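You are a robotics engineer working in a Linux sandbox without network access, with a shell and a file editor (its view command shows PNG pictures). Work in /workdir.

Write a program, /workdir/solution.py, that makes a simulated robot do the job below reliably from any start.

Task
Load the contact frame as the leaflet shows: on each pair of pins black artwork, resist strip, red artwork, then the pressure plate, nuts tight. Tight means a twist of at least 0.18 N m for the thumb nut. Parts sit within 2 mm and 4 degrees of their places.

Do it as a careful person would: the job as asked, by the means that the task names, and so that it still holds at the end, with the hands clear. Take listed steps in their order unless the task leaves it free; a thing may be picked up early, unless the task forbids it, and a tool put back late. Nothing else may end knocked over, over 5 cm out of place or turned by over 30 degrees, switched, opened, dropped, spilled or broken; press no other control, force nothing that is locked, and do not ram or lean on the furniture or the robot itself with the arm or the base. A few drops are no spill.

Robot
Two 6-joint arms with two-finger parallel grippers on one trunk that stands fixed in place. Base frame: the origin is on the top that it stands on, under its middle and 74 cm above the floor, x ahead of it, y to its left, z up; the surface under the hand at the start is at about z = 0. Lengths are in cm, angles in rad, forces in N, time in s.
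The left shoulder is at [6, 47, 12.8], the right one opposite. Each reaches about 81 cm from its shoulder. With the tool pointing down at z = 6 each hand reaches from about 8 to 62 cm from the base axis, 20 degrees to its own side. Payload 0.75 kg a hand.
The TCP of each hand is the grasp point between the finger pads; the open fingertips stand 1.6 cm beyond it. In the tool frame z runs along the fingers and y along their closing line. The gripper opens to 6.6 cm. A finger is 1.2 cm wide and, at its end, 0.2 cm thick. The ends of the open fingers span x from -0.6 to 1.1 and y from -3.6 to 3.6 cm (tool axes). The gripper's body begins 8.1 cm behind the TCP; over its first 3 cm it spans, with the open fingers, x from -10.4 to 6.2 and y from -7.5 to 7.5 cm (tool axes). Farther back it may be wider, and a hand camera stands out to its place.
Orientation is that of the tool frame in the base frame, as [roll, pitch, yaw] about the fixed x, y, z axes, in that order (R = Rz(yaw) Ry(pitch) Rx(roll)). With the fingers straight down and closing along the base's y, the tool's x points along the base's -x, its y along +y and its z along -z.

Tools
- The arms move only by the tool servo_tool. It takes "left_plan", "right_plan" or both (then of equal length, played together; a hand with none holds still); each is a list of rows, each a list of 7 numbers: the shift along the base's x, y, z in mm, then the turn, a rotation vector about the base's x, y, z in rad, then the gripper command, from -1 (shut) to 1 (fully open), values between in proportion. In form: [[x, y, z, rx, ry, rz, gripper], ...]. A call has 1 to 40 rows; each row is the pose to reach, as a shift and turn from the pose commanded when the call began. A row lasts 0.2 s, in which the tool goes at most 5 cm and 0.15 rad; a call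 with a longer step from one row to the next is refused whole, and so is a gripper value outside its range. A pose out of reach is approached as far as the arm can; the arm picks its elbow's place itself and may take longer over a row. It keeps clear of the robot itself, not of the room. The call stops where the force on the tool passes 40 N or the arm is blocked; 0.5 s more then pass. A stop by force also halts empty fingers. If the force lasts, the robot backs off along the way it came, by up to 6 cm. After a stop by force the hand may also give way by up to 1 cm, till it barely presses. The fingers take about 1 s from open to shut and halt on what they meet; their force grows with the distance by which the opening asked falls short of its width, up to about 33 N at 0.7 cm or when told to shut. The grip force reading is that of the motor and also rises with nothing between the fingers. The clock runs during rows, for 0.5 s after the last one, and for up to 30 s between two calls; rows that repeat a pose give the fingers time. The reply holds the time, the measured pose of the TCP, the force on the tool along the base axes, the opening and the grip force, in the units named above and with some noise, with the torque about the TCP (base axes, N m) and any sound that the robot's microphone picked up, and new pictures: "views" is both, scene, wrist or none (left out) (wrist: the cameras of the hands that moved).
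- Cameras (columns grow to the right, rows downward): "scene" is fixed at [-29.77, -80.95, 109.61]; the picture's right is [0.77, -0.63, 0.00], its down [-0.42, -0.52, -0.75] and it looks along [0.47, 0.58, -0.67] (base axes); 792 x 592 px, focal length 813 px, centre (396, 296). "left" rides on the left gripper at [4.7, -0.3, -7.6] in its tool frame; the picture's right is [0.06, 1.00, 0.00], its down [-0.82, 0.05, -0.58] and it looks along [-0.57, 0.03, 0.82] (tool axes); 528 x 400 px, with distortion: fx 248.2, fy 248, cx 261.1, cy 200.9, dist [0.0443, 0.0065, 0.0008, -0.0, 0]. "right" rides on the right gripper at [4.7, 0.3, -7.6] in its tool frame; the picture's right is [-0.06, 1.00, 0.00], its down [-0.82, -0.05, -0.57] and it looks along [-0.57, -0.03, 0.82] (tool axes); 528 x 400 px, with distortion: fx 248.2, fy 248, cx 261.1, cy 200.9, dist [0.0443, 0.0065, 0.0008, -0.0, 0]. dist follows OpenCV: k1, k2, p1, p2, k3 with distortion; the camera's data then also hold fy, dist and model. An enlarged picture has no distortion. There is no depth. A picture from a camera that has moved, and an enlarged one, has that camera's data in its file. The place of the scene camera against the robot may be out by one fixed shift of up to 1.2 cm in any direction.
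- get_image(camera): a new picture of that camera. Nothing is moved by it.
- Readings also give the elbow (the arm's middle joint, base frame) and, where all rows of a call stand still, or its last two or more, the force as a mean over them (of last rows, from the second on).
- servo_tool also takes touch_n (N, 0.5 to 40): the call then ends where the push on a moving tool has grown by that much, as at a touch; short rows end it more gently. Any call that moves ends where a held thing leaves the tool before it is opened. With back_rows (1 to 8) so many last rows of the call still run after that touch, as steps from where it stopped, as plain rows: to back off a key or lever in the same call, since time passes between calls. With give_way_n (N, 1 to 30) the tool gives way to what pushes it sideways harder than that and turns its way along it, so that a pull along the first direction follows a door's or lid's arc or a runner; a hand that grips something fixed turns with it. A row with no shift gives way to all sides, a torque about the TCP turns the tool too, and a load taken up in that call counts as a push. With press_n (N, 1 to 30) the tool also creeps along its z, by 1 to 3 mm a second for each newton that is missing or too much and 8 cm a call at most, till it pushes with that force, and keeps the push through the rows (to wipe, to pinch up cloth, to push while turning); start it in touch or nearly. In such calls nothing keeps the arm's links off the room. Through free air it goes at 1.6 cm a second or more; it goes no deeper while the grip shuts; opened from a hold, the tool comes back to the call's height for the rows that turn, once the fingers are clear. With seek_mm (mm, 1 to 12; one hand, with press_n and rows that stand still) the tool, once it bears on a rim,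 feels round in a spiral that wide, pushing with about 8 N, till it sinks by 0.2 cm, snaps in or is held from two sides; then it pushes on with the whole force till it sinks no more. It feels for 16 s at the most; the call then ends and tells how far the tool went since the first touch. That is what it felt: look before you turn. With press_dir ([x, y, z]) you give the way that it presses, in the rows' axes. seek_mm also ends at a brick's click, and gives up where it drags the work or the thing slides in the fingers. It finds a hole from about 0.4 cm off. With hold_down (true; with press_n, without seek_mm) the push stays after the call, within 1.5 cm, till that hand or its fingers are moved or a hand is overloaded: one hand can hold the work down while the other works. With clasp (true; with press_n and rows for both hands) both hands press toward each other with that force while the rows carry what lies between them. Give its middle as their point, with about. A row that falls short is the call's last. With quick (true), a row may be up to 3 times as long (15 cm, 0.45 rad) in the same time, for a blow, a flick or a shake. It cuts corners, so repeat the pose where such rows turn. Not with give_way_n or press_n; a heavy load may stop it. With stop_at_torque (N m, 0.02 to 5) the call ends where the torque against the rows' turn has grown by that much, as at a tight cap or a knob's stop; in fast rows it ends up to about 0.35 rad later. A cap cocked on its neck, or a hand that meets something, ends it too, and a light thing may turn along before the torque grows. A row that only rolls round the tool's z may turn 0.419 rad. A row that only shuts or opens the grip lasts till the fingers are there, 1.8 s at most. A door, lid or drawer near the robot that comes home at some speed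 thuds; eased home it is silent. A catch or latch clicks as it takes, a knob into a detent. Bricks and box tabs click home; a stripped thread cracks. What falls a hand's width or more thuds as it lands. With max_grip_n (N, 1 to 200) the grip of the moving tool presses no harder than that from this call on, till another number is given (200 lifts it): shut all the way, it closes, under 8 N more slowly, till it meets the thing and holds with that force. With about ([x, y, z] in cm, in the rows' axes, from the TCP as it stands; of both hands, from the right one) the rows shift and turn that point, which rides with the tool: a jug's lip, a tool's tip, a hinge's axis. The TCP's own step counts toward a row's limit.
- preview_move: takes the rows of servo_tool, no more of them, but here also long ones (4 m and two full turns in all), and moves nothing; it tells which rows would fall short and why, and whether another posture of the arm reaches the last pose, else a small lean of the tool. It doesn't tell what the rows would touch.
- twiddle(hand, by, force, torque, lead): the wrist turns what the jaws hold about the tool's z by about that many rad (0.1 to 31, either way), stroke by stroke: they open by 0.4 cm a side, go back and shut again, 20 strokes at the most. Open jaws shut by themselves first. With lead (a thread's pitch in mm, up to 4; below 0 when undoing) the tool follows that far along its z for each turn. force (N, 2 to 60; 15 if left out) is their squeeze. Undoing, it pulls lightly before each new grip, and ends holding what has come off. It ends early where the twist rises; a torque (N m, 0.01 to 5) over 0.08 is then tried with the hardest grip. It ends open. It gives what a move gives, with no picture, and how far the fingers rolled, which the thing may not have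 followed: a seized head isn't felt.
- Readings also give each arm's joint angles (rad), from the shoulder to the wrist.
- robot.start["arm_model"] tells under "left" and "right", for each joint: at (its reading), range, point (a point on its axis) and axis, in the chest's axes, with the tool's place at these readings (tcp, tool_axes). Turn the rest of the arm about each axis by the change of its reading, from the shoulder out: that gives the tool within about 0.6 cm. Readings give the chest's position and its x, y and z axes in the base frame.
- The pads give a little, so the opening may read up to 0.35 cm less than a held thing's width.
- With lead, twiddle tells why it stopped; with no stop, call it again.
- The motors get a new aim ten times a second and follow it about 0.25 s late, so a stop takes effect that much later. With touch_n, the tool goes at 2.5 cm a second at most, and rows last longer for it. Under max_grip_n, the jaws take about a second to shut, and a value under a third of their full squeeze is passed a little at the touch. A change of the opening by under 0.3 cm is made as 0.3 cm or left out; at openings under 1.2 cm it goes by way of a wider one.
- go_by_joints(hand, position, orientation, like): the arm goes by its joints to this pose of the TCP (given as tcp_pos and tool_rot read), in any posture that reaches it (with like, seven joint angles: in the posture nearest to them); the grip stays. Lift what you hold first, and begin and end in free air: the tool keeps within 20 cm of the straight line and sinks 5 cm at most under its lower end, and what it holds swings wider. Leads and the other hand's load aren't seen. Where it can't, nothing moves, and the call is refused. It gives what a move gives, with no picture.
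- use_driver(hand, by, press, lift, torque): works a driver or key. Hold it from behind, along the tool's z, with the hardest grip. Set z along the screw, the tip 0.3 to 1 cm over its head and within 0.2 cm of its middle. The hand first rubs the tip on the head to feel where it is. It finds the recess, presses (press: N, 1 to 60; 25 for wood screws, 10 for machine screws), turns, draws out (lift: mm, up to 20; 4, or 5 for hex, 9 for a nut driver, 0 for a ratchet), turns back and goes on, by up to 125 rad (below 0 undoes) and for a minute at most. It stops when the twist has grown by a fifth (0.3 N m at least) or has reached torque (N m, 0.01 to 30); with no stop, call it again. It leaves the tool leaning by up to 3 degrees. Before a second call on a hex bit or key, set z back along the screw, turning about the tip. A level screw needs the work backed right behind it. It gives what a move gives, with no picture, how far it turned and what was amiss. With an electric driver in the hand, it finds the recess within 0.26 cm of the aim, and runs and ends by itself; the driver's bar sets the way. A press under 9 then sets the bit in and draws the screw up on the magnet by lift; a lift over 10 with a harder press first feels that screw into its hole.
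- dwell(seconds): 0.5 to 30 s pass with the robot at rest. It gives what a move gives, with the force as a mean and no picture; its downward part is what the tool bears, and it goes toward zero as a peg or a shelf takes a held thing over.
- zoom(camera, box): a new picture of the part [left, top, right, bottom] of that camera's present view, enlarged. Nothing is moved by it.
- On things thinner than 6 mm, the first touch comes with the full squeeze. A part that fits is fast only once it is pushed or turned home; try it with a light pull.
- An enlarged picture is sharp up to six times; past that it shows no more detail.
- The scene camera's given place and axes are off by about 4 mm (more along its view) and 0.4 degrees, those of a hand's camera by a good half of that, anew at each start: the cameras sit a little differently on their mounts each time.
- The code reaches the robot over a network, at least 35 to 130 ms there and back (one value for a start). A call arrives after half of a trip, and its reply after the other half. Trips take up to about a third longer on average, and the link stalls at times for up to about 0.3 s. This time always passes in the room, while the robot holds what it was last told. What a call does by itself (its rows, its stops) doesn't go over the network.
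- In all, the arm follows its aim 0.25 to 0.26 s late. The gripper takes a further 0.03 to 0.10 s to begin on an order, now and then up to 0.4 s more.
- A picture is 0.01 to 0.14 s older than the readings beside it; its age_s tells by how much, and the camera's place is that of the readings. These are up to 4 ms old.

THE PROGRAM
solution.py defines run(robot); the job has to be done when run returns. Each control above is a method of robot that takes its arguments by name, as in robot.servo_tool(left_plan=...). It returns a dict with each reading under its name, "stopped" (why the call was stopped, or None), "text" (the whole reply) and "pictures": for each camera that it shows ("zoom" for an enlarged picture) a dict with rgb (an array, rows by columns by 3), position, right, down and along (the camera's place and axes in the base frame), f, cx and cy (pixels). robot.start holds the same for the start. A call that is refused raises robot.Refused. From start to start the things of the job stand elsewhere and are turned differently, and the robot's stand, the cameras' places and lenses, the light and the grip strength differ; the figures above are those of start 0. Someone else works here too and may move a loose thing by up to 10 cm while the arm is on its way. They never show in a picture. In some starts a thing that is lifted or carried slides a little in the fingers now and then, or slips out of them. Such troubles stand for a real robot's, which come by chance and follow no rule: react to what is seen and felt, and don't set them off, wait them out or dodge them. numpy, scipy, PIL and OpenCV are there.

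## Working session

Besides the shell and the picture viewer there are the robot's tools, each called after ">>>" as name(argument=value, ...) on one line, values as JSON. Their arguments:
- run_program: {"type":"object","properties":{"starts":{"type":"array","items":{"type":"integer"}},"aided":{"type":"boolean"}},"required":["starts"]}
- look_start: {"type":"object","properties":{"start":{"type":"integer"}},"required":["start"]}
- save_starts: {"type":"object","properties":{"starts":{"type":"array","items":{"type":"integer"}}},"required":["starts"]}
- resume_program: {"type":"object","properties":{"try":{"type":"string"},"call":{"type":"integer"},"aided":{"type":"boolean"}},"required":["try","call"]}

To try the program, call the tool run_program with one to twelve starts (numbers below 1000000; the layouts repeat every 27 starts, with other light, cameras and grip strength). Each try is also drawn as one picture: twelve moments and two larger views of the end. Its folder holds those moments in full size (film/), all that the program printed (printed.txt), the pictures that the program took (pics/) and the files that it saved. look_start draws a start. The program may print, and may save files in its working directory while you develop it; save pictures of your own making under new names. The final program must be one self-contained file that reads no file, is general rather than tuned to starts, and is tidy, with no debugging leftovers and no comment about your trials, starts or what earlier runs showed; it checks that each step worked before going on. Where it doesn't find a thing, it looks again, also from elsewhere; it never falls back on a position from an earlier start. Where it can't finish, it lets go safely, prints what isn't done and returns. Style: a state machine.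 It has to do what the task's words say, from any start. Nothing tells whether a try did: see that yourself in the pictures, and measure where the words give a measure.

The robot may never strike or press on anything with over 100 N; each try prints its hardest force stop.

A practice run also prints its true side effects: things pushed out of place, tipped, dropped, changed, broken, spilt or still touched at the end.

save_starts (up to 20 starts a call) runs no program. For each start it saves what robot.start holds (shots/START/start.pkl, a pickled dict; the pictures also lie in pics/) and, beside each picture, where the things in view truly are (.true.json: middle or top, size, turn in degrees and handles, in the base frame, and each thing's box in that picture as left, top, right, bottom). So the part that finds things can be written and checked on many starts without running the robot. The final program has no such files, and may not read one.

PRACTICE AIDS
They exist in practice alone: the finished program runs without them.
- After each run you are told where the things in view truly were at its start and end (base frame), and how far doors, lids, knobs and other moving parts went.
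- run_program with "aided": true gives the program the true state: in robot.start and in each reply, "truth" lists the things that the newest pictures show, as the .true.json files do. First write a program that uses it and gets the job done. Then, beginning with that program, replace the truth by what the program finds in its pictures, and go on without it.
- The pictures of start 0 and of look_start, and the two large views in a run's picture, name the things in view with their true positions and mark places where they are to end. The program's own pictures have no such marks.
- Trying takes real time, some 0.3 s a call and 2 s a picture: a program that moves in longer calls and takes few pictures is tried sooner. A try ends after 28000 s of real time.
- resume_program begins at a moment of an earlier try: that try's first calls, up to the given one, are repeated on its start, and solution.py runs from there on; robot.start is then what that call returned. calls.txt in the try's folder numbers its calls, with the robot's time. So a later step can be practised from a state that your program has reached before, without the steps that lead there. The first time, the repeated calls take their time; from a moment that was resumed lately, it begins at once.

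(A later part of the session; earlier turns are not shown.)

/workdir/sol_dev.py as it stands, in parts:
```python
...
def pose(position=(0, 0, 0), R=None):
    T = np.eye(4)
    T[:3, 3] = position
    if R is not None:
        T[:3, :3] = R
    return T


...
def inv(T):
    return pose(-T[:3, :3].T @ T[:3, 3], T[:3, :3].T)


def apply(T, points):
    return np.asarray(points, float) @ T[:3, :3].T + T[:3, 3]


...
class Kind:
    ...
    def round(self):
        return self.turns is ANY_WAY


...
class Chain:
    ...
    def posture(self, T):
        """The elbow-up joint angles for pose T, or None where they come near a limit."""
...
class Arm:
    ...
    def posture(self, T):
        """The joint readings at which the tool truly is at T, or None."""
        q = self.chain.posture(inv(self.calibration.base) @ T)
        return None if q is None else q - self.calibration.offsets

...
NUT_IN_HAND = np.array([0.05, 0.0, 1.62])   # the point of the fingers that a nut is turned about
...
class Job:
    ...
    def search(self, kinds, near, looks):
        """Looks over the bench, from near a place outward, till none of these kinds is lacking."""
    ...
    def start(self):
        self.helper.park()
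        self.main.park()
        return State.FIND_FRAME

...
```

View /workdir/v/a.png

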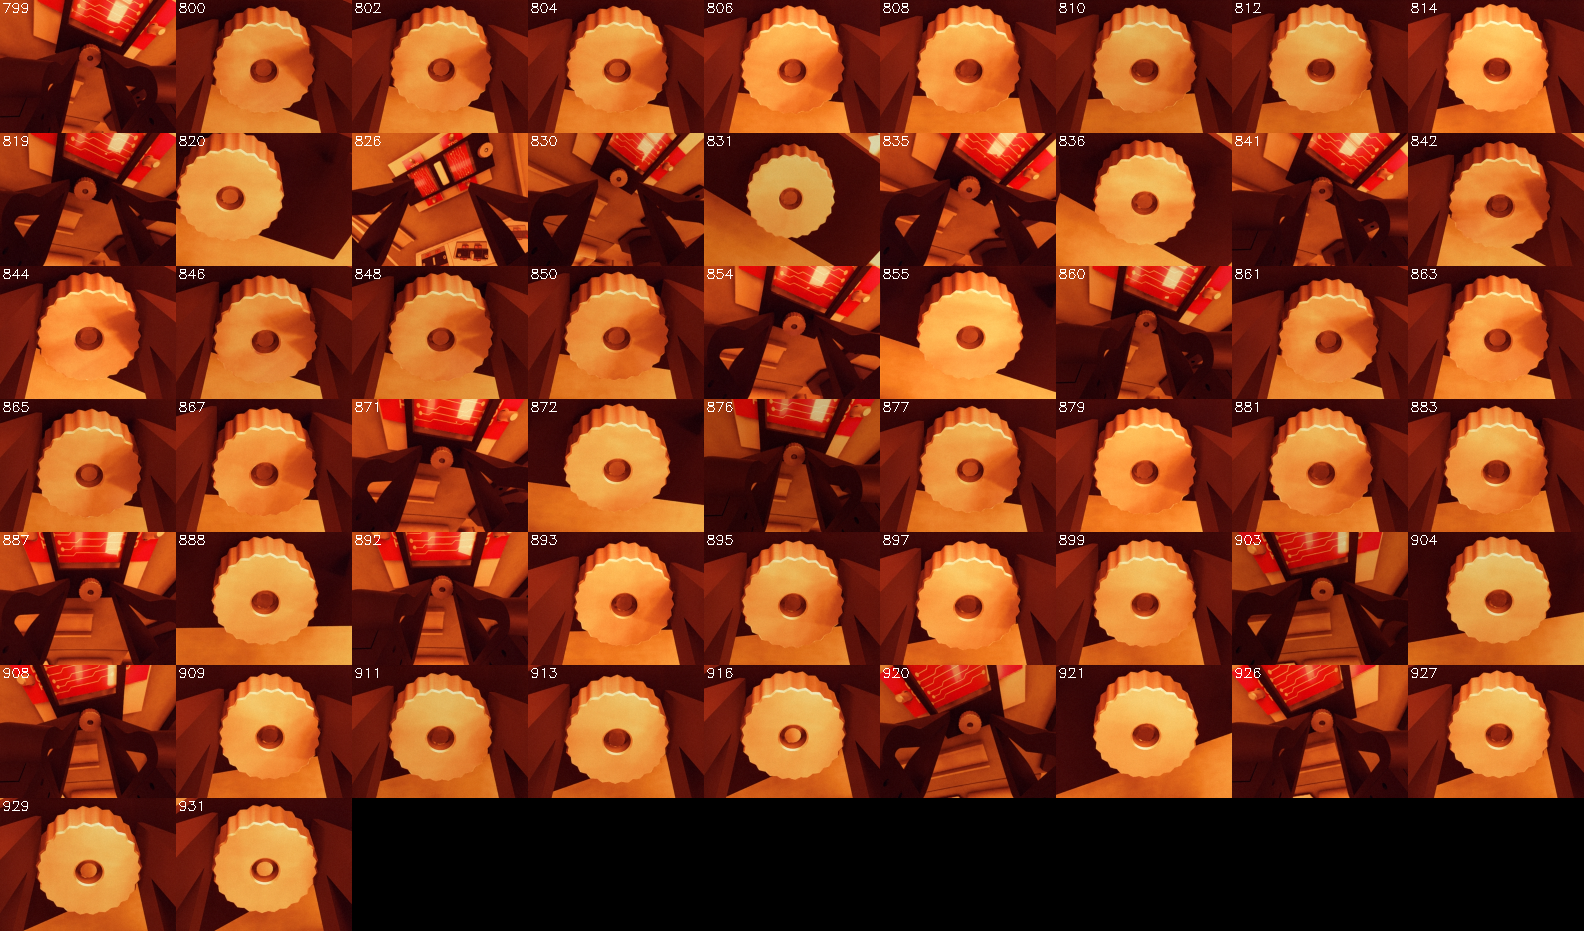

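```bash
cd /workdir && cat > /tmp/e.py <<'E'
from sol_dev import *
import json,glob,re
class R: start=pickle.load(open('shots/0/start.pkl','rb'))
a=Arm(R,'left'); ch=a.chain; mount=a.calibration.mount
def show(d,lo,hi):
    num=lambda f:int(re.search(r'/(\d+)_',f.split('pics')[1]).group(1))
    prev=None
    for f in sorted(glob.glob(d+'/pics/*.json'),key=num):
        n=num(f)
        if not lo<=n<=hi: continue
        j=json.load(open(f))
        if 'zoom' in f:
            if prev is None: continue
            Rm=np.array([j['right'],j['down'],j['along']]).T
        else: Rm=np.array([j['right'],j['down'],j['along']]).T
        C=pose(j['position'],Rotation.from_matrix(Rm).as_matrix()); T=C@inv(mount)
        q=ch.posture(T)
        if q is None: continue
        print(n,'Z' if 'zoom' in f else 'L',apply(T,NUT_IN_HAND),'dq',None if prev is None else ((q-prev)*1e3).round(1),'q6 %.2f'%q[5])
        prev=q
show('runs/117_start1052',793,906)
E
PYTHONPATH=.:$PYTHONPATH python3 /tmp/e.py
```

```text
793 L [31.13 28.62  4.28] dq None q6 2.47
794 Z [31.13 28.62  4.28] dq [ 0.  -0.   0.  -0.  -0.   0.1] q6 2.47
799 L [31.07 28.68  4.38] dq [  5.2  -7.3   5.4 -10.   -2.7  13. ] q6 2.48
800 Z [31.07 28.68  4.38] dq [0. 0. 0. 0. 0. 0.] q6 2.48
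802 Z [31.09 28.68  4.32] dq [ -1.6   2.   -0.2   2.   -1.3 -99.8] q6 2.38
804 Z [31.09 28.68  4.29] dq [  1.1   1.   -0.2  -2.2   0.1 -93.4] q6 2.29
806 Z [31.1  28.66  4.26] dq [  1.4   2.   -1.1  -2.2   0.1 -89.2] q6 2.20
808 Z [31.1  28.65  4.19] dq [  1.7   2.5  -0.1  -2.6  -1.3 -81.7] q6 2.12
810 Z [31.08 28.61  4.19] dq [  0.6   0.8  -1.3   1.    1.7 -91.1] q6 2.03
812 Z [31.02 28.59  4.18] dq [  0.4  -0.3   0.7   2.2   0.1 -92.2] q6 1.93
814 Z [31.01 28.61  4.19] dq [ -1.4  -0.3  -0.1   2.    1.  -97.1] q6 1.84
819 L [30.75 28.52  4.37] dq [ 19.2   1.6  -9.3 -18.9  24.9 657.8] q6 2.49
820 Z [30.75 28.52  4.37] dq [ 0.  -0.   0.  -0.1 -0.   0. ] q6 2.49
826 L [31.75 17.84 14.85] dq [  145.    272.7  -728.8   109.3   674.4 -2286.9] q6 0.21
830 L [31.37 28.86  7.82] dq [-167.8 -327.7  660.5 -102.9 -554.6 2454.3] q6 2.66
831 Z [31.37 28.86  7.82] dq [ 0.  0. -0. -0.  0.  0.] q6 2.66
835 L [31.11 28.77  4.52] dq [  -2.9   42.8   77.5   14.6 -138.3   -6.1] q6 2.66
836 Z [31.11 28.77  4.53] dq [ 0.  -0.2 -0.2  0.   0.4 -0. ] q6 2.66
841 L [31.09 28.84  4.33] dq [-2.5  7.6 -1.4  2.2  1.9 -4. ] q6 2.65
842 Z [31.09 28.84  4.33] dq [-0.   0.  -0.  -0.1 -0.  -0.2] q6 2.65
844 Z [31.09 28.82  4.2 ] dq [  -1.3    7.    -3.5    3.1    2.8 -104. ] q6 2.55
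846 Z [31.02 28.8   4.  ] dq [ -0.8   6.2   0.3   4.   -1.  -98.1] q6 2.45
848 Z [31.02 28.77  3.97] dq [ -0.1   1.3  -0.6   1.7  -0.1 -92.2] q6 2.36
850 Z [30.95 28.68  3.96] dq [  3.3   1.   -0.9   0.4   1.3 -85.8] q6 2.27
854 L [30.93 28.76  4.07] dq [  2.5  -1.1  -3.   -7.1   8.8 207.2] q6 2.48
855 Z [30.93 28.76  4.07] dq [-0. -0.  0.  0. -0. -0.] q6 2.48
860 L [30.67 28.92  4.37] dq [  1.8 -28.8  23.7  -1.5 -16.7  -5. ] q6 2.47
861 Z [30.67 28.92  4.37] dq [-0.   0.  -0.   0.1  0.1  0. ] q6 2.47
863 Z [30.62 28.88  4.23] dq [  0.4   4.8  -0.7   2.7  -0.1 -94.1] q6 2.38
865 Z [30.48 28.83  4.05] dq [  0.7   6.5  -0.5   5.2   1.8 -92.4] q6 2.29
867 Z [30.39 28.75  4.01] dq [  2.9   1.5  -0.7   1.7   1.6 -93.2] q6 2.19
871 L [30.39 28.73  4.07] dq [ 3.  -1.  -0.9 -4.   1.6 99.9] q6 2.29
872 Z [30.39 28.73  4.07] dq [0. 0. 0. 0. 0. 0.] q6 2.29
876 L [30.32 29.07  4.36] dq [ -4.8 -23.9  17.4  -4.8  -9.7   0.1] q6 2.29
877 Z [30.32 29.06  4.36] dq [-0.  -0.   0.   0.1 -0.1 -0.1] q6 2.29
879 Z [30.29 29.05  4.23] dq [ -1.6   4.1   0.3   4.2  -1.5 -99.9] q6 2.19
881 Z [30.19 29.04  4.06] dq [  -0.5    6.    -0.4    4.3    1.5 -106.7] q6 2.09
883 Z [30.12 29.02  4.02] dq [   1.1    0.1    1.3    1.9   -0.4 -103.4] q6 1.98
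887 L [30.22 28.96  4.05] dq [ -2.5   0.6  -1.7   3.7  -2.2 130.9] q6 2.11
888 Z [30.22 28.96  4.06] dq [ 0.  -0.2 -0.2  0.   0.4 -0. ] q6 2.11
892 L [29.98 29.17  4.41] dq [  6.7 -18.7   8.2 -12.8   7.3  11.3] q6 2.13
893 Z [29.98 29.17  4.42] dq [-0.  -0.2 -0.1  0.1  0.3 -0.1] q6 2.13
895 Z [29.93 29.13  4.35] dq [  0.5   2.3   0.1   2.3  -0.3 -98.5] q6 2.03
897 Z [29.82 29.07  4.19] dq [  0.    5.2   0.2   6.3  -0.3 -97.1] q6 1.93
899 Z [29.77 29.01  4.18] dq [  0.7   0.4   0.1   3.1  -0.5 -89.8] q6 1.84
903 L [29.79 29.06  4.21] dq [-6.9 -0.8 -0.3  8.9  1.7 99. ] q6 1.94
904 Z [29.79 29.06  4.21] dq [0. 0. 0. 0. 0. 0.] q6 1.94
```

```bash
cd /workdir && cat > /tmp/s.py <<'E'
import glob,re,numpy as np
# per tightening stroke in traced runs: drift of the hand, number of steps, result
rows=[]
for f in sorted(glob.glob('runs/10[2-9]_start*/log.txt')+glob.glob('runs/11[0-9]_start*/log.txt')):
    pts=[]; tot=np.zeros(2); n=0; res=[]
    for l in open(f):
        if 'set_fingers (0, 200)' in l: pts=[]
        m=re.search(r'roll .* tw (\S+) open (\S+) \[(.*)\]',l)
        if m: pts.append(np.array(m.group(3).split(),float))
        m=re.search(r'tighten (\S+)',l)
        if m and m.group(1)!='None' and len(pts)>1:
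            d=pts[-1]-pts[0]; res.append((round(float(np.hypot(*d[:2])),2),len(pts),round(float(m.group(1)),2))); rows.append((*d,len(pts),float(m.group(1))))
    if res and max(r[0] for r in res)>0.15: print(f.split('/')[1],res)
rows=np.array(rows); print(len(rows),'mean',rows.mean(0).round(3),'p50/90/99 drift',np.percentile(np.hypot(rows[:,0],rows[:,1]),[50,90,99]).round(2))
E
python3 /tmp/s.py | cut -c1-220
```

```text
102_start192 [(0.21, 7, 0.47), (0.07, 21, 0.34), (0.05, 4, 0.34)]
102_start200 [(0.1, 4, 0.33), (0.19, 8, 0.23), (0.12, 16, 0.44), (0.16, 4, 0.32)]
102_start208 [(0.17, 9, 0.36), (0.0, 4, 0.29), (0.04, 7, 0.43), (0.01, 4, 0.38)]
102_start265 [(0.06, 5, 0.38), (0.05, 4, 0.18), (0.12, 6, 0.39), (0.2, 4, 0.3), (0.02, 4, 0.36)]
102_start346 [(0.04, 4, 0.26), (0.2, 7, 0.37), (0.22, 5, 0.21), (0.07, 15, 0.27), (0.12, 8, 0.38), (0.16, 3, 0.35)]
102_start373 [(0.22, 7, 0.4), (0.01, 5, 0.33), (0.1, 4, 0.35)]
102_start400 [(0.04, 4, 0.38), (0.16, 9, 0.41), (0.03, 4, 0.33)]
105_start195 [(0.07, 8, 0.38), (0.25, 11, 0.35), (0.13, 4, 0.38)]
105_start206 [(0.06, 4, 0.19), (0.17, 8, 0.39), (0.01, 8, 0.36), (0.26, 5, 0.36)]
105_start221 [(0.05, 5, 0.31), (0.04, 5, 0.4), (0.15, 29, 0.43), (0.25, 4, 0.39)]
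105_start229 [(0.05, 5, 0.21), (0.15, 6, 0.32), (0.18, 4, 0.37), (0.2, 4, 0.27), (0.01, 4, 0.24), (0.08, 4, 0.37)]
105_start230 [(0.05, 7, 0.38), (0.05, 42, 0.48), (0.17, 4, 0.36)]
105_start233 [(0.1, 6, 0.43), (0.18, 6, 0.37), (0.04, 4, 0.29), (0.14, 4, 0.39)]
105_start241 [(0.11, 7, 0.43), (0.28, 27, 0.31), (0.17, 3, 0.38)]
105_start319 [(0.24, 4, 0.33), (0.02, 22, 0.28), (0.15, 9, 0.33), (0.16, 3, 0.32)]
108_start224 [(0.09, 7, 0.46), (0.21, 10, 0.4), (0.02, 4, 0.28), (0.1, 4, 0.39)]
108_start244 [(0.02, 4, 0.24), (0.16, 8, 0.38), (0.2, 17, 0.38), (0.25, 4, 0.29), (0.05, 4, 0.33)]
108_start247 [(0.03, 4, 0.26), (0.04, 4, 0.27), (0.09, 4, 0.42), (0.12, 19, 0.21), (0.22, 8, 0.28), (0.1, 7, 0.34), (0.06, 4, 0.23), (0.08, 4, 0.35)]
108_start250 [(0.1, 6, 0.43), (0.05, 39, 0.45), (0.02, 4, 0.3), (0.22, 5, 0.38)]
108_start258 [(0.07, 4, 0.25), (0.21, 6, 0.42), (0.02, 4, 0.28), (0.17, 5, 0.31), (0.12, 6, 0.42), (0.18, 3, 0.35)]
112_start208 [(0.21, 8, 0.41), (0.21, 13, 0.38), (0.03, 4, 0.34)]
112_start238 [(0.01, 2, 0.44), (0.29, 12, 0.3), (0.11, 9, 0.45), (0.04, 2, 0.45)]
112_start263 [(0.15, 5, 0.24), (0.07, 4, 0.27), (0.19, 6, 0.4), (0.2, 28, 0.39), (0.2, 4, 0.28), (0.22, 3, 0.35)]
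112_start290 [(0.24, 4, 0.34), (0.02, 4, 0.19), (0.2, 7, 0.39), (0.06, 3, 0.5)]
112_start317 [(0.11, 9, 0.37), (0.17, 7, 0.35), (0.08, 4, 0.17), (0.08, 4, 0.33)]
114_start1024 [(0.12, 9, 0.34), (0.22, 36, 0.48), (0.23, 4, 0.35)]
114_start1048 [(0.03, 5, 0.28), (0.04, 4, 0.27), (0.12, 4, 0.43), (0.14, 20, 0.47), (0.18, 3, 0.42)]
118_start1052 [(0.07, 7, 0.33), (0.22, 11, 0.3), (0.03, 7, 0.36), (0.1, 4, 0.28), (0.18, 3, 0.37)]
163 mean [-0.013 -0.063 -0.084  7.448  0.352] p50/90/99 drift [0.09 0.21 0.27]
```

```bash
cd /workdir && cmp solution.py final_113.py && echo same && wc -l solution.py src/*.py && ls runs | tail -5
```

```text
same
  2092 solution.py
    90 src/10_geom.py
   287 src/20_edges.py
   125 src/30_shapes.py
   109 src/33_kinds.py
   142 src/35_search.py
   441 src/40_arm.py
   145 src/50_bench.py
   435 src/60_hand.py
   304 src/70_job.py
  4170 total
117_start1057
117_start1073
117_start1075
118_start1051
118_start1052
```

```bash
cd /workdir && grep -n "def tighten" -A95 src/60_hand.py
```

```text
372:    def tighten(self, nut):
373-        """Turns the gripped nut on in short steps for as long as it resists.
374-
375-        Returns the greatest twist felt once the nut is very tight, the fingers slide round on it, or the hand
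376-        begins to drag the frame; None where the nut turns freely or the stroke is used up.
377-        """
378-        view, held, rib = self.see(), Thing(NUT, inv(self.camera) @ nut.T), 2 * np.pi / Nut.ribs
379-        phase, slid, width, lowest = self.knurl(view, held), 0.0, self.opening, self.tool[2, 3] - 0.12
380-        twists_felt, places = [], []
381-        while self.q[5] > 0.2 - STROKE:
382-            self.roll(self.q[5] - 0.4 * rib, press=self.tool[2, 3] > lowest)
383-            before, phase = phase, self.knurl(view, held)
384-            slid += wrap(phase - before - 0.2 * rib, rib) + 0.2 * rib
385-            nut.T = self.camera @ held.T
386-            twists_felt.append(self.twist)
387-            places.append(apply(self.tool, NUT_IN_HAND)[:2])
388-            strayed = norm(places[-1] - places[-8:][0])
389-            if slid > 1.1 * rib or strayed > 0.16 or self.opening < width - 0.1 or self.twist > MOST_TWIST:
390-                return max(twists_felt)
391-            if len(twists_felt) >= 3 and max(twists_felt[-3:]) < SEATING_TWIST and slid < 0.5 * rib:
392-                break
393-        return None
394-
395-    def screw(self, seat, gap_left=None):
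396-        """Turns a nut down, stroke by stroke, till about this gap is left under it, or till it is tight.
397-
398-        Returns the angle of the longest stroke.
399-        """
400-        nut = self.bench.seated(seat)
401-        nut.T = shift(z=seat.let_go / 2) @ nut.T
402-        self.grip = 2 * NUT.opening / FULL_OPENING - 1
403-        self.travel(self.over_nut(nut, 3.0, STROKE))
404-        nut.T = self.camera @ self.sight(nut, (0.5, 0.5, 0.4, 0.005, 0.005, 0.001), 0.6).T
405-        self.go(self.over_nut(nut))
406-        twists_felt, longest = [], 0.0
407-        for _ in range(24):
408-            begin = STROKE - 0.175 * len(twists_felt)   # how well the pads bite depends on where they meet the ribs
409-            self.roll(begin)
410-            nut.T = self.camera @ self.sight(nut, (0.3, 0.3, 0.15, 0.005, 0.005, 0.001), 0.5).T
411-            gap = nut.at[2] - seat.at[2]
412-            to_go = np.inf if gap_left is None else 2 * np.pi * (gap - gap_left) / Nut.pitch
413-            if to_go < 2:
414-                break
415-            self.settle(self.over_nut(nut), (NUT_IN_HAND,), 0.07, 0.15)
416-            self.set_fingers(0, 200)
417-            if not self.holds(NUT):
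418-                raise Trouble("the fingers missed the nut")
419-            twist = self.tighten(nut) if gap_left is None and gap < 0.2 else None
420-            if twist is None:
421-                self.roll(max(self.q[5] - to_go, -STROKE), press=True, stop_at_torque=SEATING_TWIST)
422-                if not self.holds(NUT):
423-                    raise Trouble("the fingers slid off the nut")
424-                nut.T[:2, 3] = apply(self.tool, NUT_IN_HAND)[:2]
425-            else:
426-                twists_felt.append(twist - TWIST_DOUBT)
427-                seat.twist = max(twists_felt)
428-            longest = max(longest, begin - self.q[5])
429-            self.set_fingers(NUT.opening)
430-            if twists_felt and (seat.twist > AMPLE_TWIST or len(twists_felt) >= (3 if seat.twist > TIGHT_TWIST else 6)):
431-                break
432-        else:
433-            raise Trouble("the nut does not come tight")
434-        self.go(shift(z=3) @ self.tool)
435-        return longest
```

```bash
cd /workdir && cat src/40_arm.py
```

```text
# ---------------------------------------------------------------------------
# An arm: its kinematics, their calibration from pictures, and its moves
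# ---------------------------------------------------------------------------

DOWN = np.diag([-1.0, 1.0, -1.0])
FINGERTIP = np.array([0.28, 0.0, 1.62])     # middle of the fingers' ends, in tool axes
TRAVEL_HEIGHT = 9.0


class Trouble(Exception):
    """A step did not work out; the text says what was seen or felt."""


class NotSeen(Trouble):
    def __init__(self, thing):
        super().__init__(f"the {thing.kind.name} is not seen at {thing.at.round(1)}")
        self.thing = thing


class BadHold(Trouble):
    """The load cannot be put in its place as it lies in the fingers."""


class Stopped(Trouble):
    """The robot ended a move early."""


def hand_axes(heading, lean=0.0):
    """Fingers down, the hand camera looking toward heading; lean swings its gaze downward."""
    return rot(Z_AXIS * heading) @ rot(Y_AXIS * lean) @ DOWN


def fingertips_at(point, heading, lean=0.0):
    R = hand_axes(heading, lean)
    return pose(point - R @ FINGERTIP, R)


def twists(axes, points, at):
    """Columns: the shift of point at and the turn, for a unit turn about each axis."""
    return np.vstack([np.cross(axes, at - points).T, np.transpose(axes)])


class Chain:
    """The six joints as the robot describes them."""

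    def __init__(self, start, side):
        model, chest = start["arm_model"][side], np.array(start["chest position"])
        self.used = [k for k, axis in enumerate(model["axis"]) if norm(axis) > 0.5]
        self.at, self.range = (np.array(model[key])[self.used] for key in ("at", "range"))
        self.points = np.array(model["point"])[self.used] + chest
        self.axes = unit(np.array(model["axis"])[self.used])
        axes = Rotation.from_matrix(np.transpose(model["tool_axes"])).as_matrix()
        self.tool = pose(model["tcp"] + chest, axes)
        self.shoulder = self.points[1]
        self.low = self.range[:, 0] + (0.03, 0.03, 0.35, 1.4, 2.0, 0.03)
        self.high = self.range[:, 1] - (0.03, 0.03, 0.03, 1.4, 0.03, 0.03)

    def forward(self, q):
        """The tool's pose, and the axes of the joints with a point on each."""
        T, axes, points = np.eye(4), [], []
        for axis, point, angle in zip(self.axes, self.points, q - self.at):
            axes.append(T[:3, :3] @ axis)
            points.append(T[:3, :3] @ point + T[:3, 3])
            R = rot(axis * angle)
            T = T @ pose(point - R @ point, R)
        return T @ self.tool, np.array(axes), np.array(points)

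    def solve(self, T, q):
        """The joint angles near q that give pose T, or None."""
        for _ in range(40):
            now, axes, points = self.forward(q)
            gap = pose_gap(now, T)
            if np.abs(gap).max() < 1e-5:
                return np.r_[q[:5], wrap(q[5])]
            step = np.linalg.lstsq(twists(axes, points, now[:3, 3]), gap, rcond=1e-6)[0]
            q = q + step * min(1.0, 0.4 / np.abs(step[:5]).max())
        return None

    def posture(self, T):
        """The elbow-up joint angles for pose T, or None where they come near a limit."""
        here, there = (P[:2, 3] - self.shoulder[:2] for P in (self.tool, T))
        swing = wrap(np.arctan2(there[1], there[0]) - np.arctan2(here[1], here[0]))
        q = np.array([self.at[0] + swing * self.axes[0, 2], 0.2, 1.5, 0.0, 1.4, 0.0])
        gap = pose_gap(self.forward(q)[0], T)
        q[5] = gap[5]
        q = self.solve(T, q)
        return q if q is not None and np.all((q > self.low) & (q < self.high)) else None

    def strain(self, q):
        """A cost that grows with the wrist's roll and toward the joints' limits and the trunk."""
        elbow, wrist = self.forward(q)[2][[2, 4], :2]
        forearm = np.linalg.norm(np.linspace(elbow, wrist, 12), axis=1).min()
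        trunk = min(forearm - 18, wrist[0] - 14 + max(0, abs(wrist[1]) - 20) / 4)
        room = np.r_[np.minimum(q - self.low, self.high - q) - (0.07, 0.07, 0.15, 0.2, 0.05, 0.12), trunk]
        tight = np.maximum(1 - room / (0.2, 0.2, 0.4, 0.2, 0.2, 0.15, 2.5), 0)
        return 0.2 * abs(q[5]) + 2.5 * tight @ tight if room.min() > 0 else np.inf


class Calibration:
    """What lies between the readings and the real arm: joint offsets, the arm's base, the camera's mount."""
    NOISE = np.r_[[0.025] * 3, [0.08 * DEG] * 3]

    def __init__(self, chain, mount):
        self.chain, self.given_mount = chain, mount
        self.prior = np.r_[[2.5 * DEG] * 6, 2.0, 2.0, 1.0, 0.5 * DEG, 0.5 * DEG, 2 * DEG, [0.2] * 3, [0.3 * DEG] * 3]
        self.covariance = np.diag(self.prior ** 2)
        self.sightings = []
        self.take(np.zeros(18))

    def take(self, values):
        self.values, self.offsets = values, values[:6]
        foot = pose(self.chain.points[0])
        self.base = moved(foot, values[6:12]) @ inv(foot)
        self.mount = moved(self.given_mount, values[12:])

    def adopt_origin(self, other):
        """The bench's coordinates are off the robot's by one shift, which the other arm has found."""
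        self.take(np.r_[self.values[:6], other.values[6:9], self.values[9:]])

    def tool(self, q):
        return self.base @ self.chain.forward(q + self.offsets)[0]

    def slopes(self, q, in_camera):
        """The pose of a thing that the camera sees so, and how each value changes it (its own axes)."""
        tool, axes, points = self.chain.forward(q + self.offsets)
        tool, axes, points = self.base @ tool, axes @ self.base[:3, :3].T, apply(self.base, points)
        camera = tool @ self.mount
        T, R, none = camera @ in_camera, tool[:3, :3], np.zeros((3, 3))
        J = np.hstack([twists(axes, points, T[:3, 3]),
                       np.vstack([np.eye(3), none]), twists(np.eye(3), points[0], T[:3, 3]),
                       np.vstack([R, none]), twists(R.T, camera[:3, 3], T[:3, 3])])
        return T, np.kron(np.eye(2), T[:3, :3].T) @ J

    def doubt(self, q, in_camera):
        """How far off a thing's place in the camera may be, along and about its own axes."""
        J = self.slopes(q, in_camera)[1]
        return np.sqrt(np.diag(J @ self.covariance @ J.T))

    def gain(self, q, in_camera):
        """How much a sighting of a thing at that pose in the camera would teach."""
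        J = self.slopes(q, in_camera)[1] / (self.NOISE * norm(in_camera[:3, 3]) / 15)[:, None]
        return np.linalg.slogdet(np.eye(6) + J @ self.covariance @ J.T)[1]

    def learn(self, q, fit, known):
        """Adds a sighting of a thing whose pose on the bench is known."""
        self.sightings.append((q, fit.T, known, np.linalg.inv(fit.covariance + np.diag(self.NOISE ** 2))))
        for _ in range(2):
            information, pull = np.diag(self.prior ** -2.0), -self.values / self.prior ** 2
            for q, in_camera, known, weight in self.sightings:
                T, J = self.slopes(q, in_camera)
                off = inv(T) @ known
                miss = np.r_[off[:3, 3], rot_vector(off[:3, :3])]
                expected = np.linalg.inv(weight) + J @ self.covariance @ J.T
                weight = weight / (1 + miss @ np.linalg.solve(expected, miss) / 20)
                information += J.T @ weight @ J
                pull += J.T @ weight @ miss
            self.take(self.values + np.linalg.solve(information, pull))
        self.covariance = np.linalg.inv(information)


class Slack:
    """Learns how far each joint trails its command, so that the command can lead it by as much.

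    The trail is made of friction, the sag under the arm's weight, a part that varies from move to
    move, and the error in the commanded pose as it is reckoned here.
    """
    SCATTER = np.array([2.0, 2.5, 4.0, 2.0, 3.0, 2.5]) * 1e-3

    def __init__(self, chain):
        self.chain = chain
        friction, sag = np.array([[2.6, 17, 6.5, 3, 4, 2.8], [0, 19, 11, 70, 35, 0]]) * 1e-3
        self.values = np.r_[np.zeros(6), friction, sag, 0, 0, 0.45, 0, -0.006, 0]
        spread = np.r_[self.SCATTER, friction / 4, sag / 3, [0.2] * 3, [0.004] * 3]
        self.covariance = np.diag(spread ** 2)

    def slopes(self, q, sides):
        T, axes, points = self.chain.forward(q)
        lever = np.cross(axes, apply(T, (0, 0, -12)) - points)[:, 2] / 40
        load = np.r_[1, 0.18 + 0.82 * abs(lever[1]), 1, 1, 1, 1]
        own = np.eye(6)
        own[3:, 3:] = T[:3, :3]
        reckoning = np.linalg.lstsq(twists(axes, points, T[:3, 3]), own, rcond=1e-4)[0]
        return np.hstack([np.eye(6), np.diag(sides * load), np.diag(lever), -reckoning])

    def command(self, q, sides=0.0):
        """The command that holds the joints at q; sides, from -1 to 1, is which way it pulls them."""
        return q + self.slopes(q, sides) @ self.values

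    def sides(self, q, command):
        middle = self.command(q)
        return (command - middle) / (self.command(q, 1.0) - middle)

    def restart(self):
        """After a stop the robot takes the measured pose as its command."""
        self.values[18:] = self.covariance[18:] = self.covariance[:, 18:] = 0
        self.covariance[18:, 18:] = np.diag(np.r_[[0.1] * 3, [0.002] * 3] ** 2)

    def learn(self, q, command, travel, last_leg):
        """After a free move: a joint that moved to the end trails by its full friction."""
        kept = np.r_[[np.exp(-0.03 - norm(travel) / 0.25)] * 6, np.ones(18)]
        self.values *= kept
        self.covariance *= np.outer(kept, kept)
        self.covariance[:6, :6] += np.diag((1 - kept[:6] ** 2) * self.SCATTER ** 2)
        sides = self.sides(q, command)
        moving = (np.abs(last_leg) > 1.5e-3) & (travel * last_leg > 0)
        use = moving | (np.abs(sides) > 1)
        H = self.slopes(q, np.sign(np.where(moving, last_leg, sides)))[use]
        noise = np.diag((0.5 * self.SCATTER + 0.02 * np.minimum(np.abs(last_leg), 0.1))[use] ** 2)
        gain = self.covariance @ H.T @ np.linalg.inv(H @ self.covariance @ H.T + noise)
        self.values += gain @ ((command - q)[use] - H @ self.values)
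        self.values[6:12] = np.maximum(self.values[6:12], 1e-3)
        self.covariance -= gain @ H @ self.covariance


class Arm:
    FINGER = np.array([(0.66, 0.0, 2.0), (0.66, 0.25, 2.0), (-0.2, 0.0, 1.75), (-0.2, 0.25, 1.75),
                       (2.35, 0.0, -4.3), (2.75, 0.5, -4.7), (2.55, 2.6, -4.2), (2.2, 2.7, -5.5),
                       (-1.0, 0.0, -3.0), (-1.0, 0.0, -6.0), (1.0, 4.0, -7.0), (2.3, 3.3, -4.6)])

    def __init__(self, robot, side):
        self.robot, self.side = robot, side
        self.chain = Chain(robot.start, side)
        self.slack, self.grip = Slack(self.chain), 1.0
        self.shunned = []   # poses that something kept the hand from
        self.read(robot.start)
        self.command = self.chain.solve(pose(self.chain.forward(self.q)[0][:3, 3], DOWN), self.q)
        camera = View(robot.start["pictures"][side]).read_pose
        self.calibration = Calibration(self.chain, inv(self.chain.forward(self.q)[0]) @ camera)

    def read(self, reply):
        """Takes the joint angles that best agree with both the read angles and the read pose."""
        side = self.side
        R = Rotation.from_euler("xyz", reply[side + "_tool_rot"]).as_matrix()
        q = np.array(reply[side + "_joint angles"])[self.chain.used]
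        T, axes, points = self.chain.forward(q)
        trust = np.array([0.04] * 3 + [0.7] * 3)
        J = twists(axes, points, T[:3, 3]) * trust[:, None]
        gap = pose_gap(T, pose(reply[side + "_tcp_pos"], R)) * trust
        self.q = q + np.linalg.solve(J.T @ J + np.eye(6), J.T @ gap)
        self.opening = reply[side + "_opening"]
        self.twist = -R[:, 2] @ reply[side + "_wrist_torque"]
        return reply

    @property
    def tool(self):
        return self.calibration.tool(self.q)

    @property
    def camera(self):
        return self.tool @ self.calibration.mount

    def posture(self, T):
        """The joint readings at which the tool truly is at T, or None."""
        q = self.chain.posture(inv(self.calibration.base) @ T)
        return None if q is None else q - self.calibration.offsets

    def call(self, tool, **arguments):
        reply = self.read(getattr(self.robot, tool)(**arguments))
        if reply["stopped"] or "out of reach" in reply["text"]:
            self.command = self.q
            self.slack.restart()
            raise Stopped(f"the {self.side} hand stopped: {reply['stopped'] or 'out of reach'}")
        return reply

    def plan(self, commands):
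        """Joint commands as rows for the robot."""
        begin, rows, turned = self.chain.forward(self.command)[0], [], np.zeros(3)
        for command in commands:
            way, short = np.split(pose_gap(begin, self.chain.forward(command)[0]), 2)
            turned = min(short, short - 2 * np.pi * unit(short), key=lambda each: norm(each - turned))
            rows.append(np.r_[10 * way, turned, self.grip].tolist())
        return {self.side + "_plan": rows}

    def play(self, commands, **options):
        """Sends joint commands, as rows of a permitted length."""
        rows = [self.command]
        for command in commands:
            gap = pose_gap(*(self.chain.forward(c)[0] for c in (rows[-1], command)))
            count = int(max(norm(gap[:3]) / 4.4, norm(gap[3:]) / 0.138)) + 1
            rows += list(np.linspace(rows[-1], command, count + 1)[1:])
        for leg in np.array_split(rows[1:], (len(rows) + 38) // 40):
            reply = self.call("servo_tool", **self.plan(leg), **options)
            self.command = leg[-1]
        return reply

    def route(self, start, goal, stride=1):
        """Joint angles, row by row, that take the TCP straight to a goal and ease off at the end."""
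        model = self.calibration
        begin, T = model.tool(start), model.tool(goal)
        span = max(norm(T[:3, 3] - begin[:3, 3]) / 3.5, norm(pose_gap(begin, T)[3:]) / 0.12,
                   np.abs(goal - start).max() / 0.12, 1e-6)
        count = int(np.ceil(span / stride))
        shares = np.arange(1, count + 1) / count
        if count > 1:
            shares = np.insert(shares, -1, 1 - 0.25 / count)
        route = []
        for share in shares:
            q = start + share * (goal - start)
            way = pose(begin[:3, 3] + share * (T[:3, 3] - begin[:3, 3]), model.tool(q)[:3, :3])
            straight = self.chain.solve(inv(model.base) @ way, q + model.offsets)
            route.append(q if straight is None else straight - model.offsets)
        return route

    def go(self, T, touching=False):
        """Moves the tool straight to its true pose T; touching, where it may meet something."""
        goal = self.posture(T)
        if goal is None:
            raise Trouble(f"the {self.side} hand cannot reach {T[:3, 3].round(1)}")
        route = np.array([self.q, self.q] + self.route(self.q, goal))
        travels = route[2:] - route[:-2]
        resting = np.clip(self.slack.sides(self.q, self.command), -0.5, 0.5)
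        sides = np.where(np.abs(travels) > 6e-4, np.sign(travels), resting)
        self.play([self.slack.command(q, side) for q, side in zip(route[2:], sides)])
        if not touching:
            self.slack.learn(self.q, self.command, self.q - route[0], travels[-1])

    def swing(self, T):
        """Goes to T joint by joint, well above the bench."""
        goal, angles = self.posture(T), np.zeros(7)
        aim, angles[self.chain.used] = self.chain.forward(goal)[0], goal
        self.call("go_by_joints", hand=self.side, position=aim[:3, 3].tolist(), like=angles.tolist(),
                  orientation=Rotation.from_matrix(aim[:3, :3]).as_euler("xyz").tolist())
        self.command = goal
        self.slack.restart()

    def lifted(self, T, rise):
        """Pose T lifted, and drawn in or pushed out as far as the arm's reach requires."""
        inward = unit((self.chain.shoulder - T[:3, 3]) * (1, 1, 0))
        choices = [pose(rise * (Z_AXIS + pull * inward)) @ T for pull in (0, 0.4, 0.8, -0.4, 1.4)]
        return next((P for P in choices if self.posture(P) is not None), choices[0])

    def raised(self, T):
        """Pose T lifted to travelling height."""
        rise = TRAVEL_HEIGHT - apply(T, FINGERTIP)[2]
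        return self.lifted(T, rise) if rise > 1.5 else T

    def travel(self, T):
        """Goes to T over the things on the bench."""
        now = self.tool
        for waypoint in (self.raised(now), self.raised(T)):
            if waypoint is not now and waypoint is not T:
                self.go(waypoint)
        self.go(T)

    def may_travel(self, T):
        """Whether the robot would let the arm go to T, with some room to its trunk and its own base."""
        stops = [self.q] + [self.posture(P) for P in (self.raised(self.tool), self.raised(T), T)]
        if any(q is None for q in stops):
            return False
        for P, toward in product((T, self.raised(T)), (np.zeros(3), self.chain.shoulder)):
            nearer = self.posture(pose(unit((toward - T[:3, 3]) * (1, 1, 0))) @ P)
            stops += [] if nearer is None else [nearer]
        route = [q for a, b in zip(stops, stops[1:]) for q in self.route(a, b, stride=4)]
        plan = self.plan([self.slack.command(q) for q in route[:40]])
        return "every row is in reach" in self.robot.preview_move(**plan)["text"]

    def miss(self, T, points=(FINGERTIP,)):
        """The largest sideways and vertical distances of these tool points from where T has them."""
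        gaps = apply(T, points) - apply(self.tool, points)
        return np.linalg.norm(gaps[:, :2], axis=1).max(), np.abs(gaps[:, 2]).max()

    def settle(self, T, points=(FINGERTIP,), sideways=0.08, vertical=0.15, touching=False):
        """Goes to T and corrects till the tool is there within the tolerances, or gives up near it.

        With touching, a finger may meet the bench somewhat before that.
        """
        slack = copy.deepcopy(self.slack)
        for tries in range(8):
            excess = np.subtract(self.miss(T, points), (sideways, vertical))
            if excess.max() <= 0:
                return
            if tries > 2 and np.any(excess > (0.3, 0.8 if touching else 0.3)):
                self.slack = slack
                self.shunned.append(T)
                raise Trouble(f"the {self.side} hand is held off {T[:3, 3].round(1)}")
            self.go(T, touching=touching)

    def dip_slope(self, point):
        """How a tool point moves for each radian of the shoulder alone."""
        _, axes, points = self.chain.forward(self.q + self.calibration.offsets)
        base = self.calibration.base
        return np.cross(base[:3, :3] @ axes[1], apply(self.tool, point) - apply(base, points[1]))

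    def dip(self, depth, point, wiggle=0.0):
        """Lowers the tool by the shoulder alone, so that friction holds the other joints in line.

        With wiggle (cm) the waist and wrist then circle, which lets a chamfer draw the part in.
        """
        travel = np.eye(6)[1] * depth / -self.dip_slope(point)[2]
        low = self.slack.command(self.q + travel, np.sign(travel))
        commands = [low - travel * share for share in (1.0, 0.6, 0.3, 0.0)]
        if wiggle:
            swing = self.slack.values[6:12] + wiggle / np.array([40, 40, 35, 20, 22, 6])
            commands += [low + swing * (np.cos(a), 0, 0, 0, np.sin(a), np.cos(1.5 * a))
                         for a in np.arange(8) * np.pi / 2] + [low]
        self.play(commands)

    def roll(self, angle, press=False, **options):
        """Turns the last joint alone to this reading; with press, the shoulder bears down by some newtons."""
        route = np.linspace(self.q, np.r_[self.q[:5], angle], min(int(abs(angle - self.q[5]) / 0.06) + 2, 41))
        try:
            self.play([self.slack.command(q, 1.6 * press * np.eye(6)[1]) for q in route[1:]], **options)
        except Stopped as stop:
            if "torque" not in str(stop):
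                raise

    def set_fingers(self, opening, force=None):
        """Opens or shuts the fingers where the hand stands, and returns the opening that they got to."""
        self.grip = float(np.clip(2 * opening / FULL_OPENING - 1, -1, 1))
        options = {} if force is None else {"max_grip_n": force}
        resting = self.slack.command(self.q)
        self.play([resting] if opening else [(resting + self.command) / 2] * 3, **options)
        return self.opening

    def look(self):
        self.call("dwell", seconds=0.5)
        return self.mask_fingers(View(self.robot.get_image(camera=self.side)["pictures"][self.side]))

    def zoom(self, view, points, margin=0.5):
        """An enlarged view round these points (camera axes), from the same place as view."""
        pixels = view.pixels(points)
        room = margin * view.f[0] / points[:, 2].min()
        half = max((np.ptp(pixels, axis=0) / 2 + room) / view.size) * view.size
        half = np.clip(half, view.size / 10, view.size / 2 - 1)
        middle = np.clip((pixels.min(0) + pixels.max(0)) / 2, half, view.size - half)
        box = np.rint(np.r_[middle - half, middle + half]).astype(int).tolist()
        return self.mask_fingers(View(self.robot.zoom(camera=self.side, box=box)["pictures"]["zoom"]))

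    def mask_fingers(self, view):
        for side in (-1, 1):
            corners = (self.FINGER + (0, self.opening / 2, 0)) * (1, side, 1)
            seen = apply(inv(self.calibration.mount), corners)
            pixels = seen[:, :2] / np.maximum(seen[:, 2:], 0.5) * view.f + view.centre
            cv2.fillConvexPoly(view.free, cv2.convexHull(np.rint(pixels).astype(np.int32)), 0)
        view.free = cv2.erode(view.free, np.ones((7, 7), np.uint8), iterations=round(view.f[0] / 250))
        return view

    def view_pose(self, point, distance, heading, lean, row=-0.3):
        """The tool pose from which the camera has point this far off, above the fingers in its picture."""
        R = hand_axes(heading, lean)
        return pose(point - R @ apply(self.calibration.mount, distance * unit((0, row, 1))), R)
```

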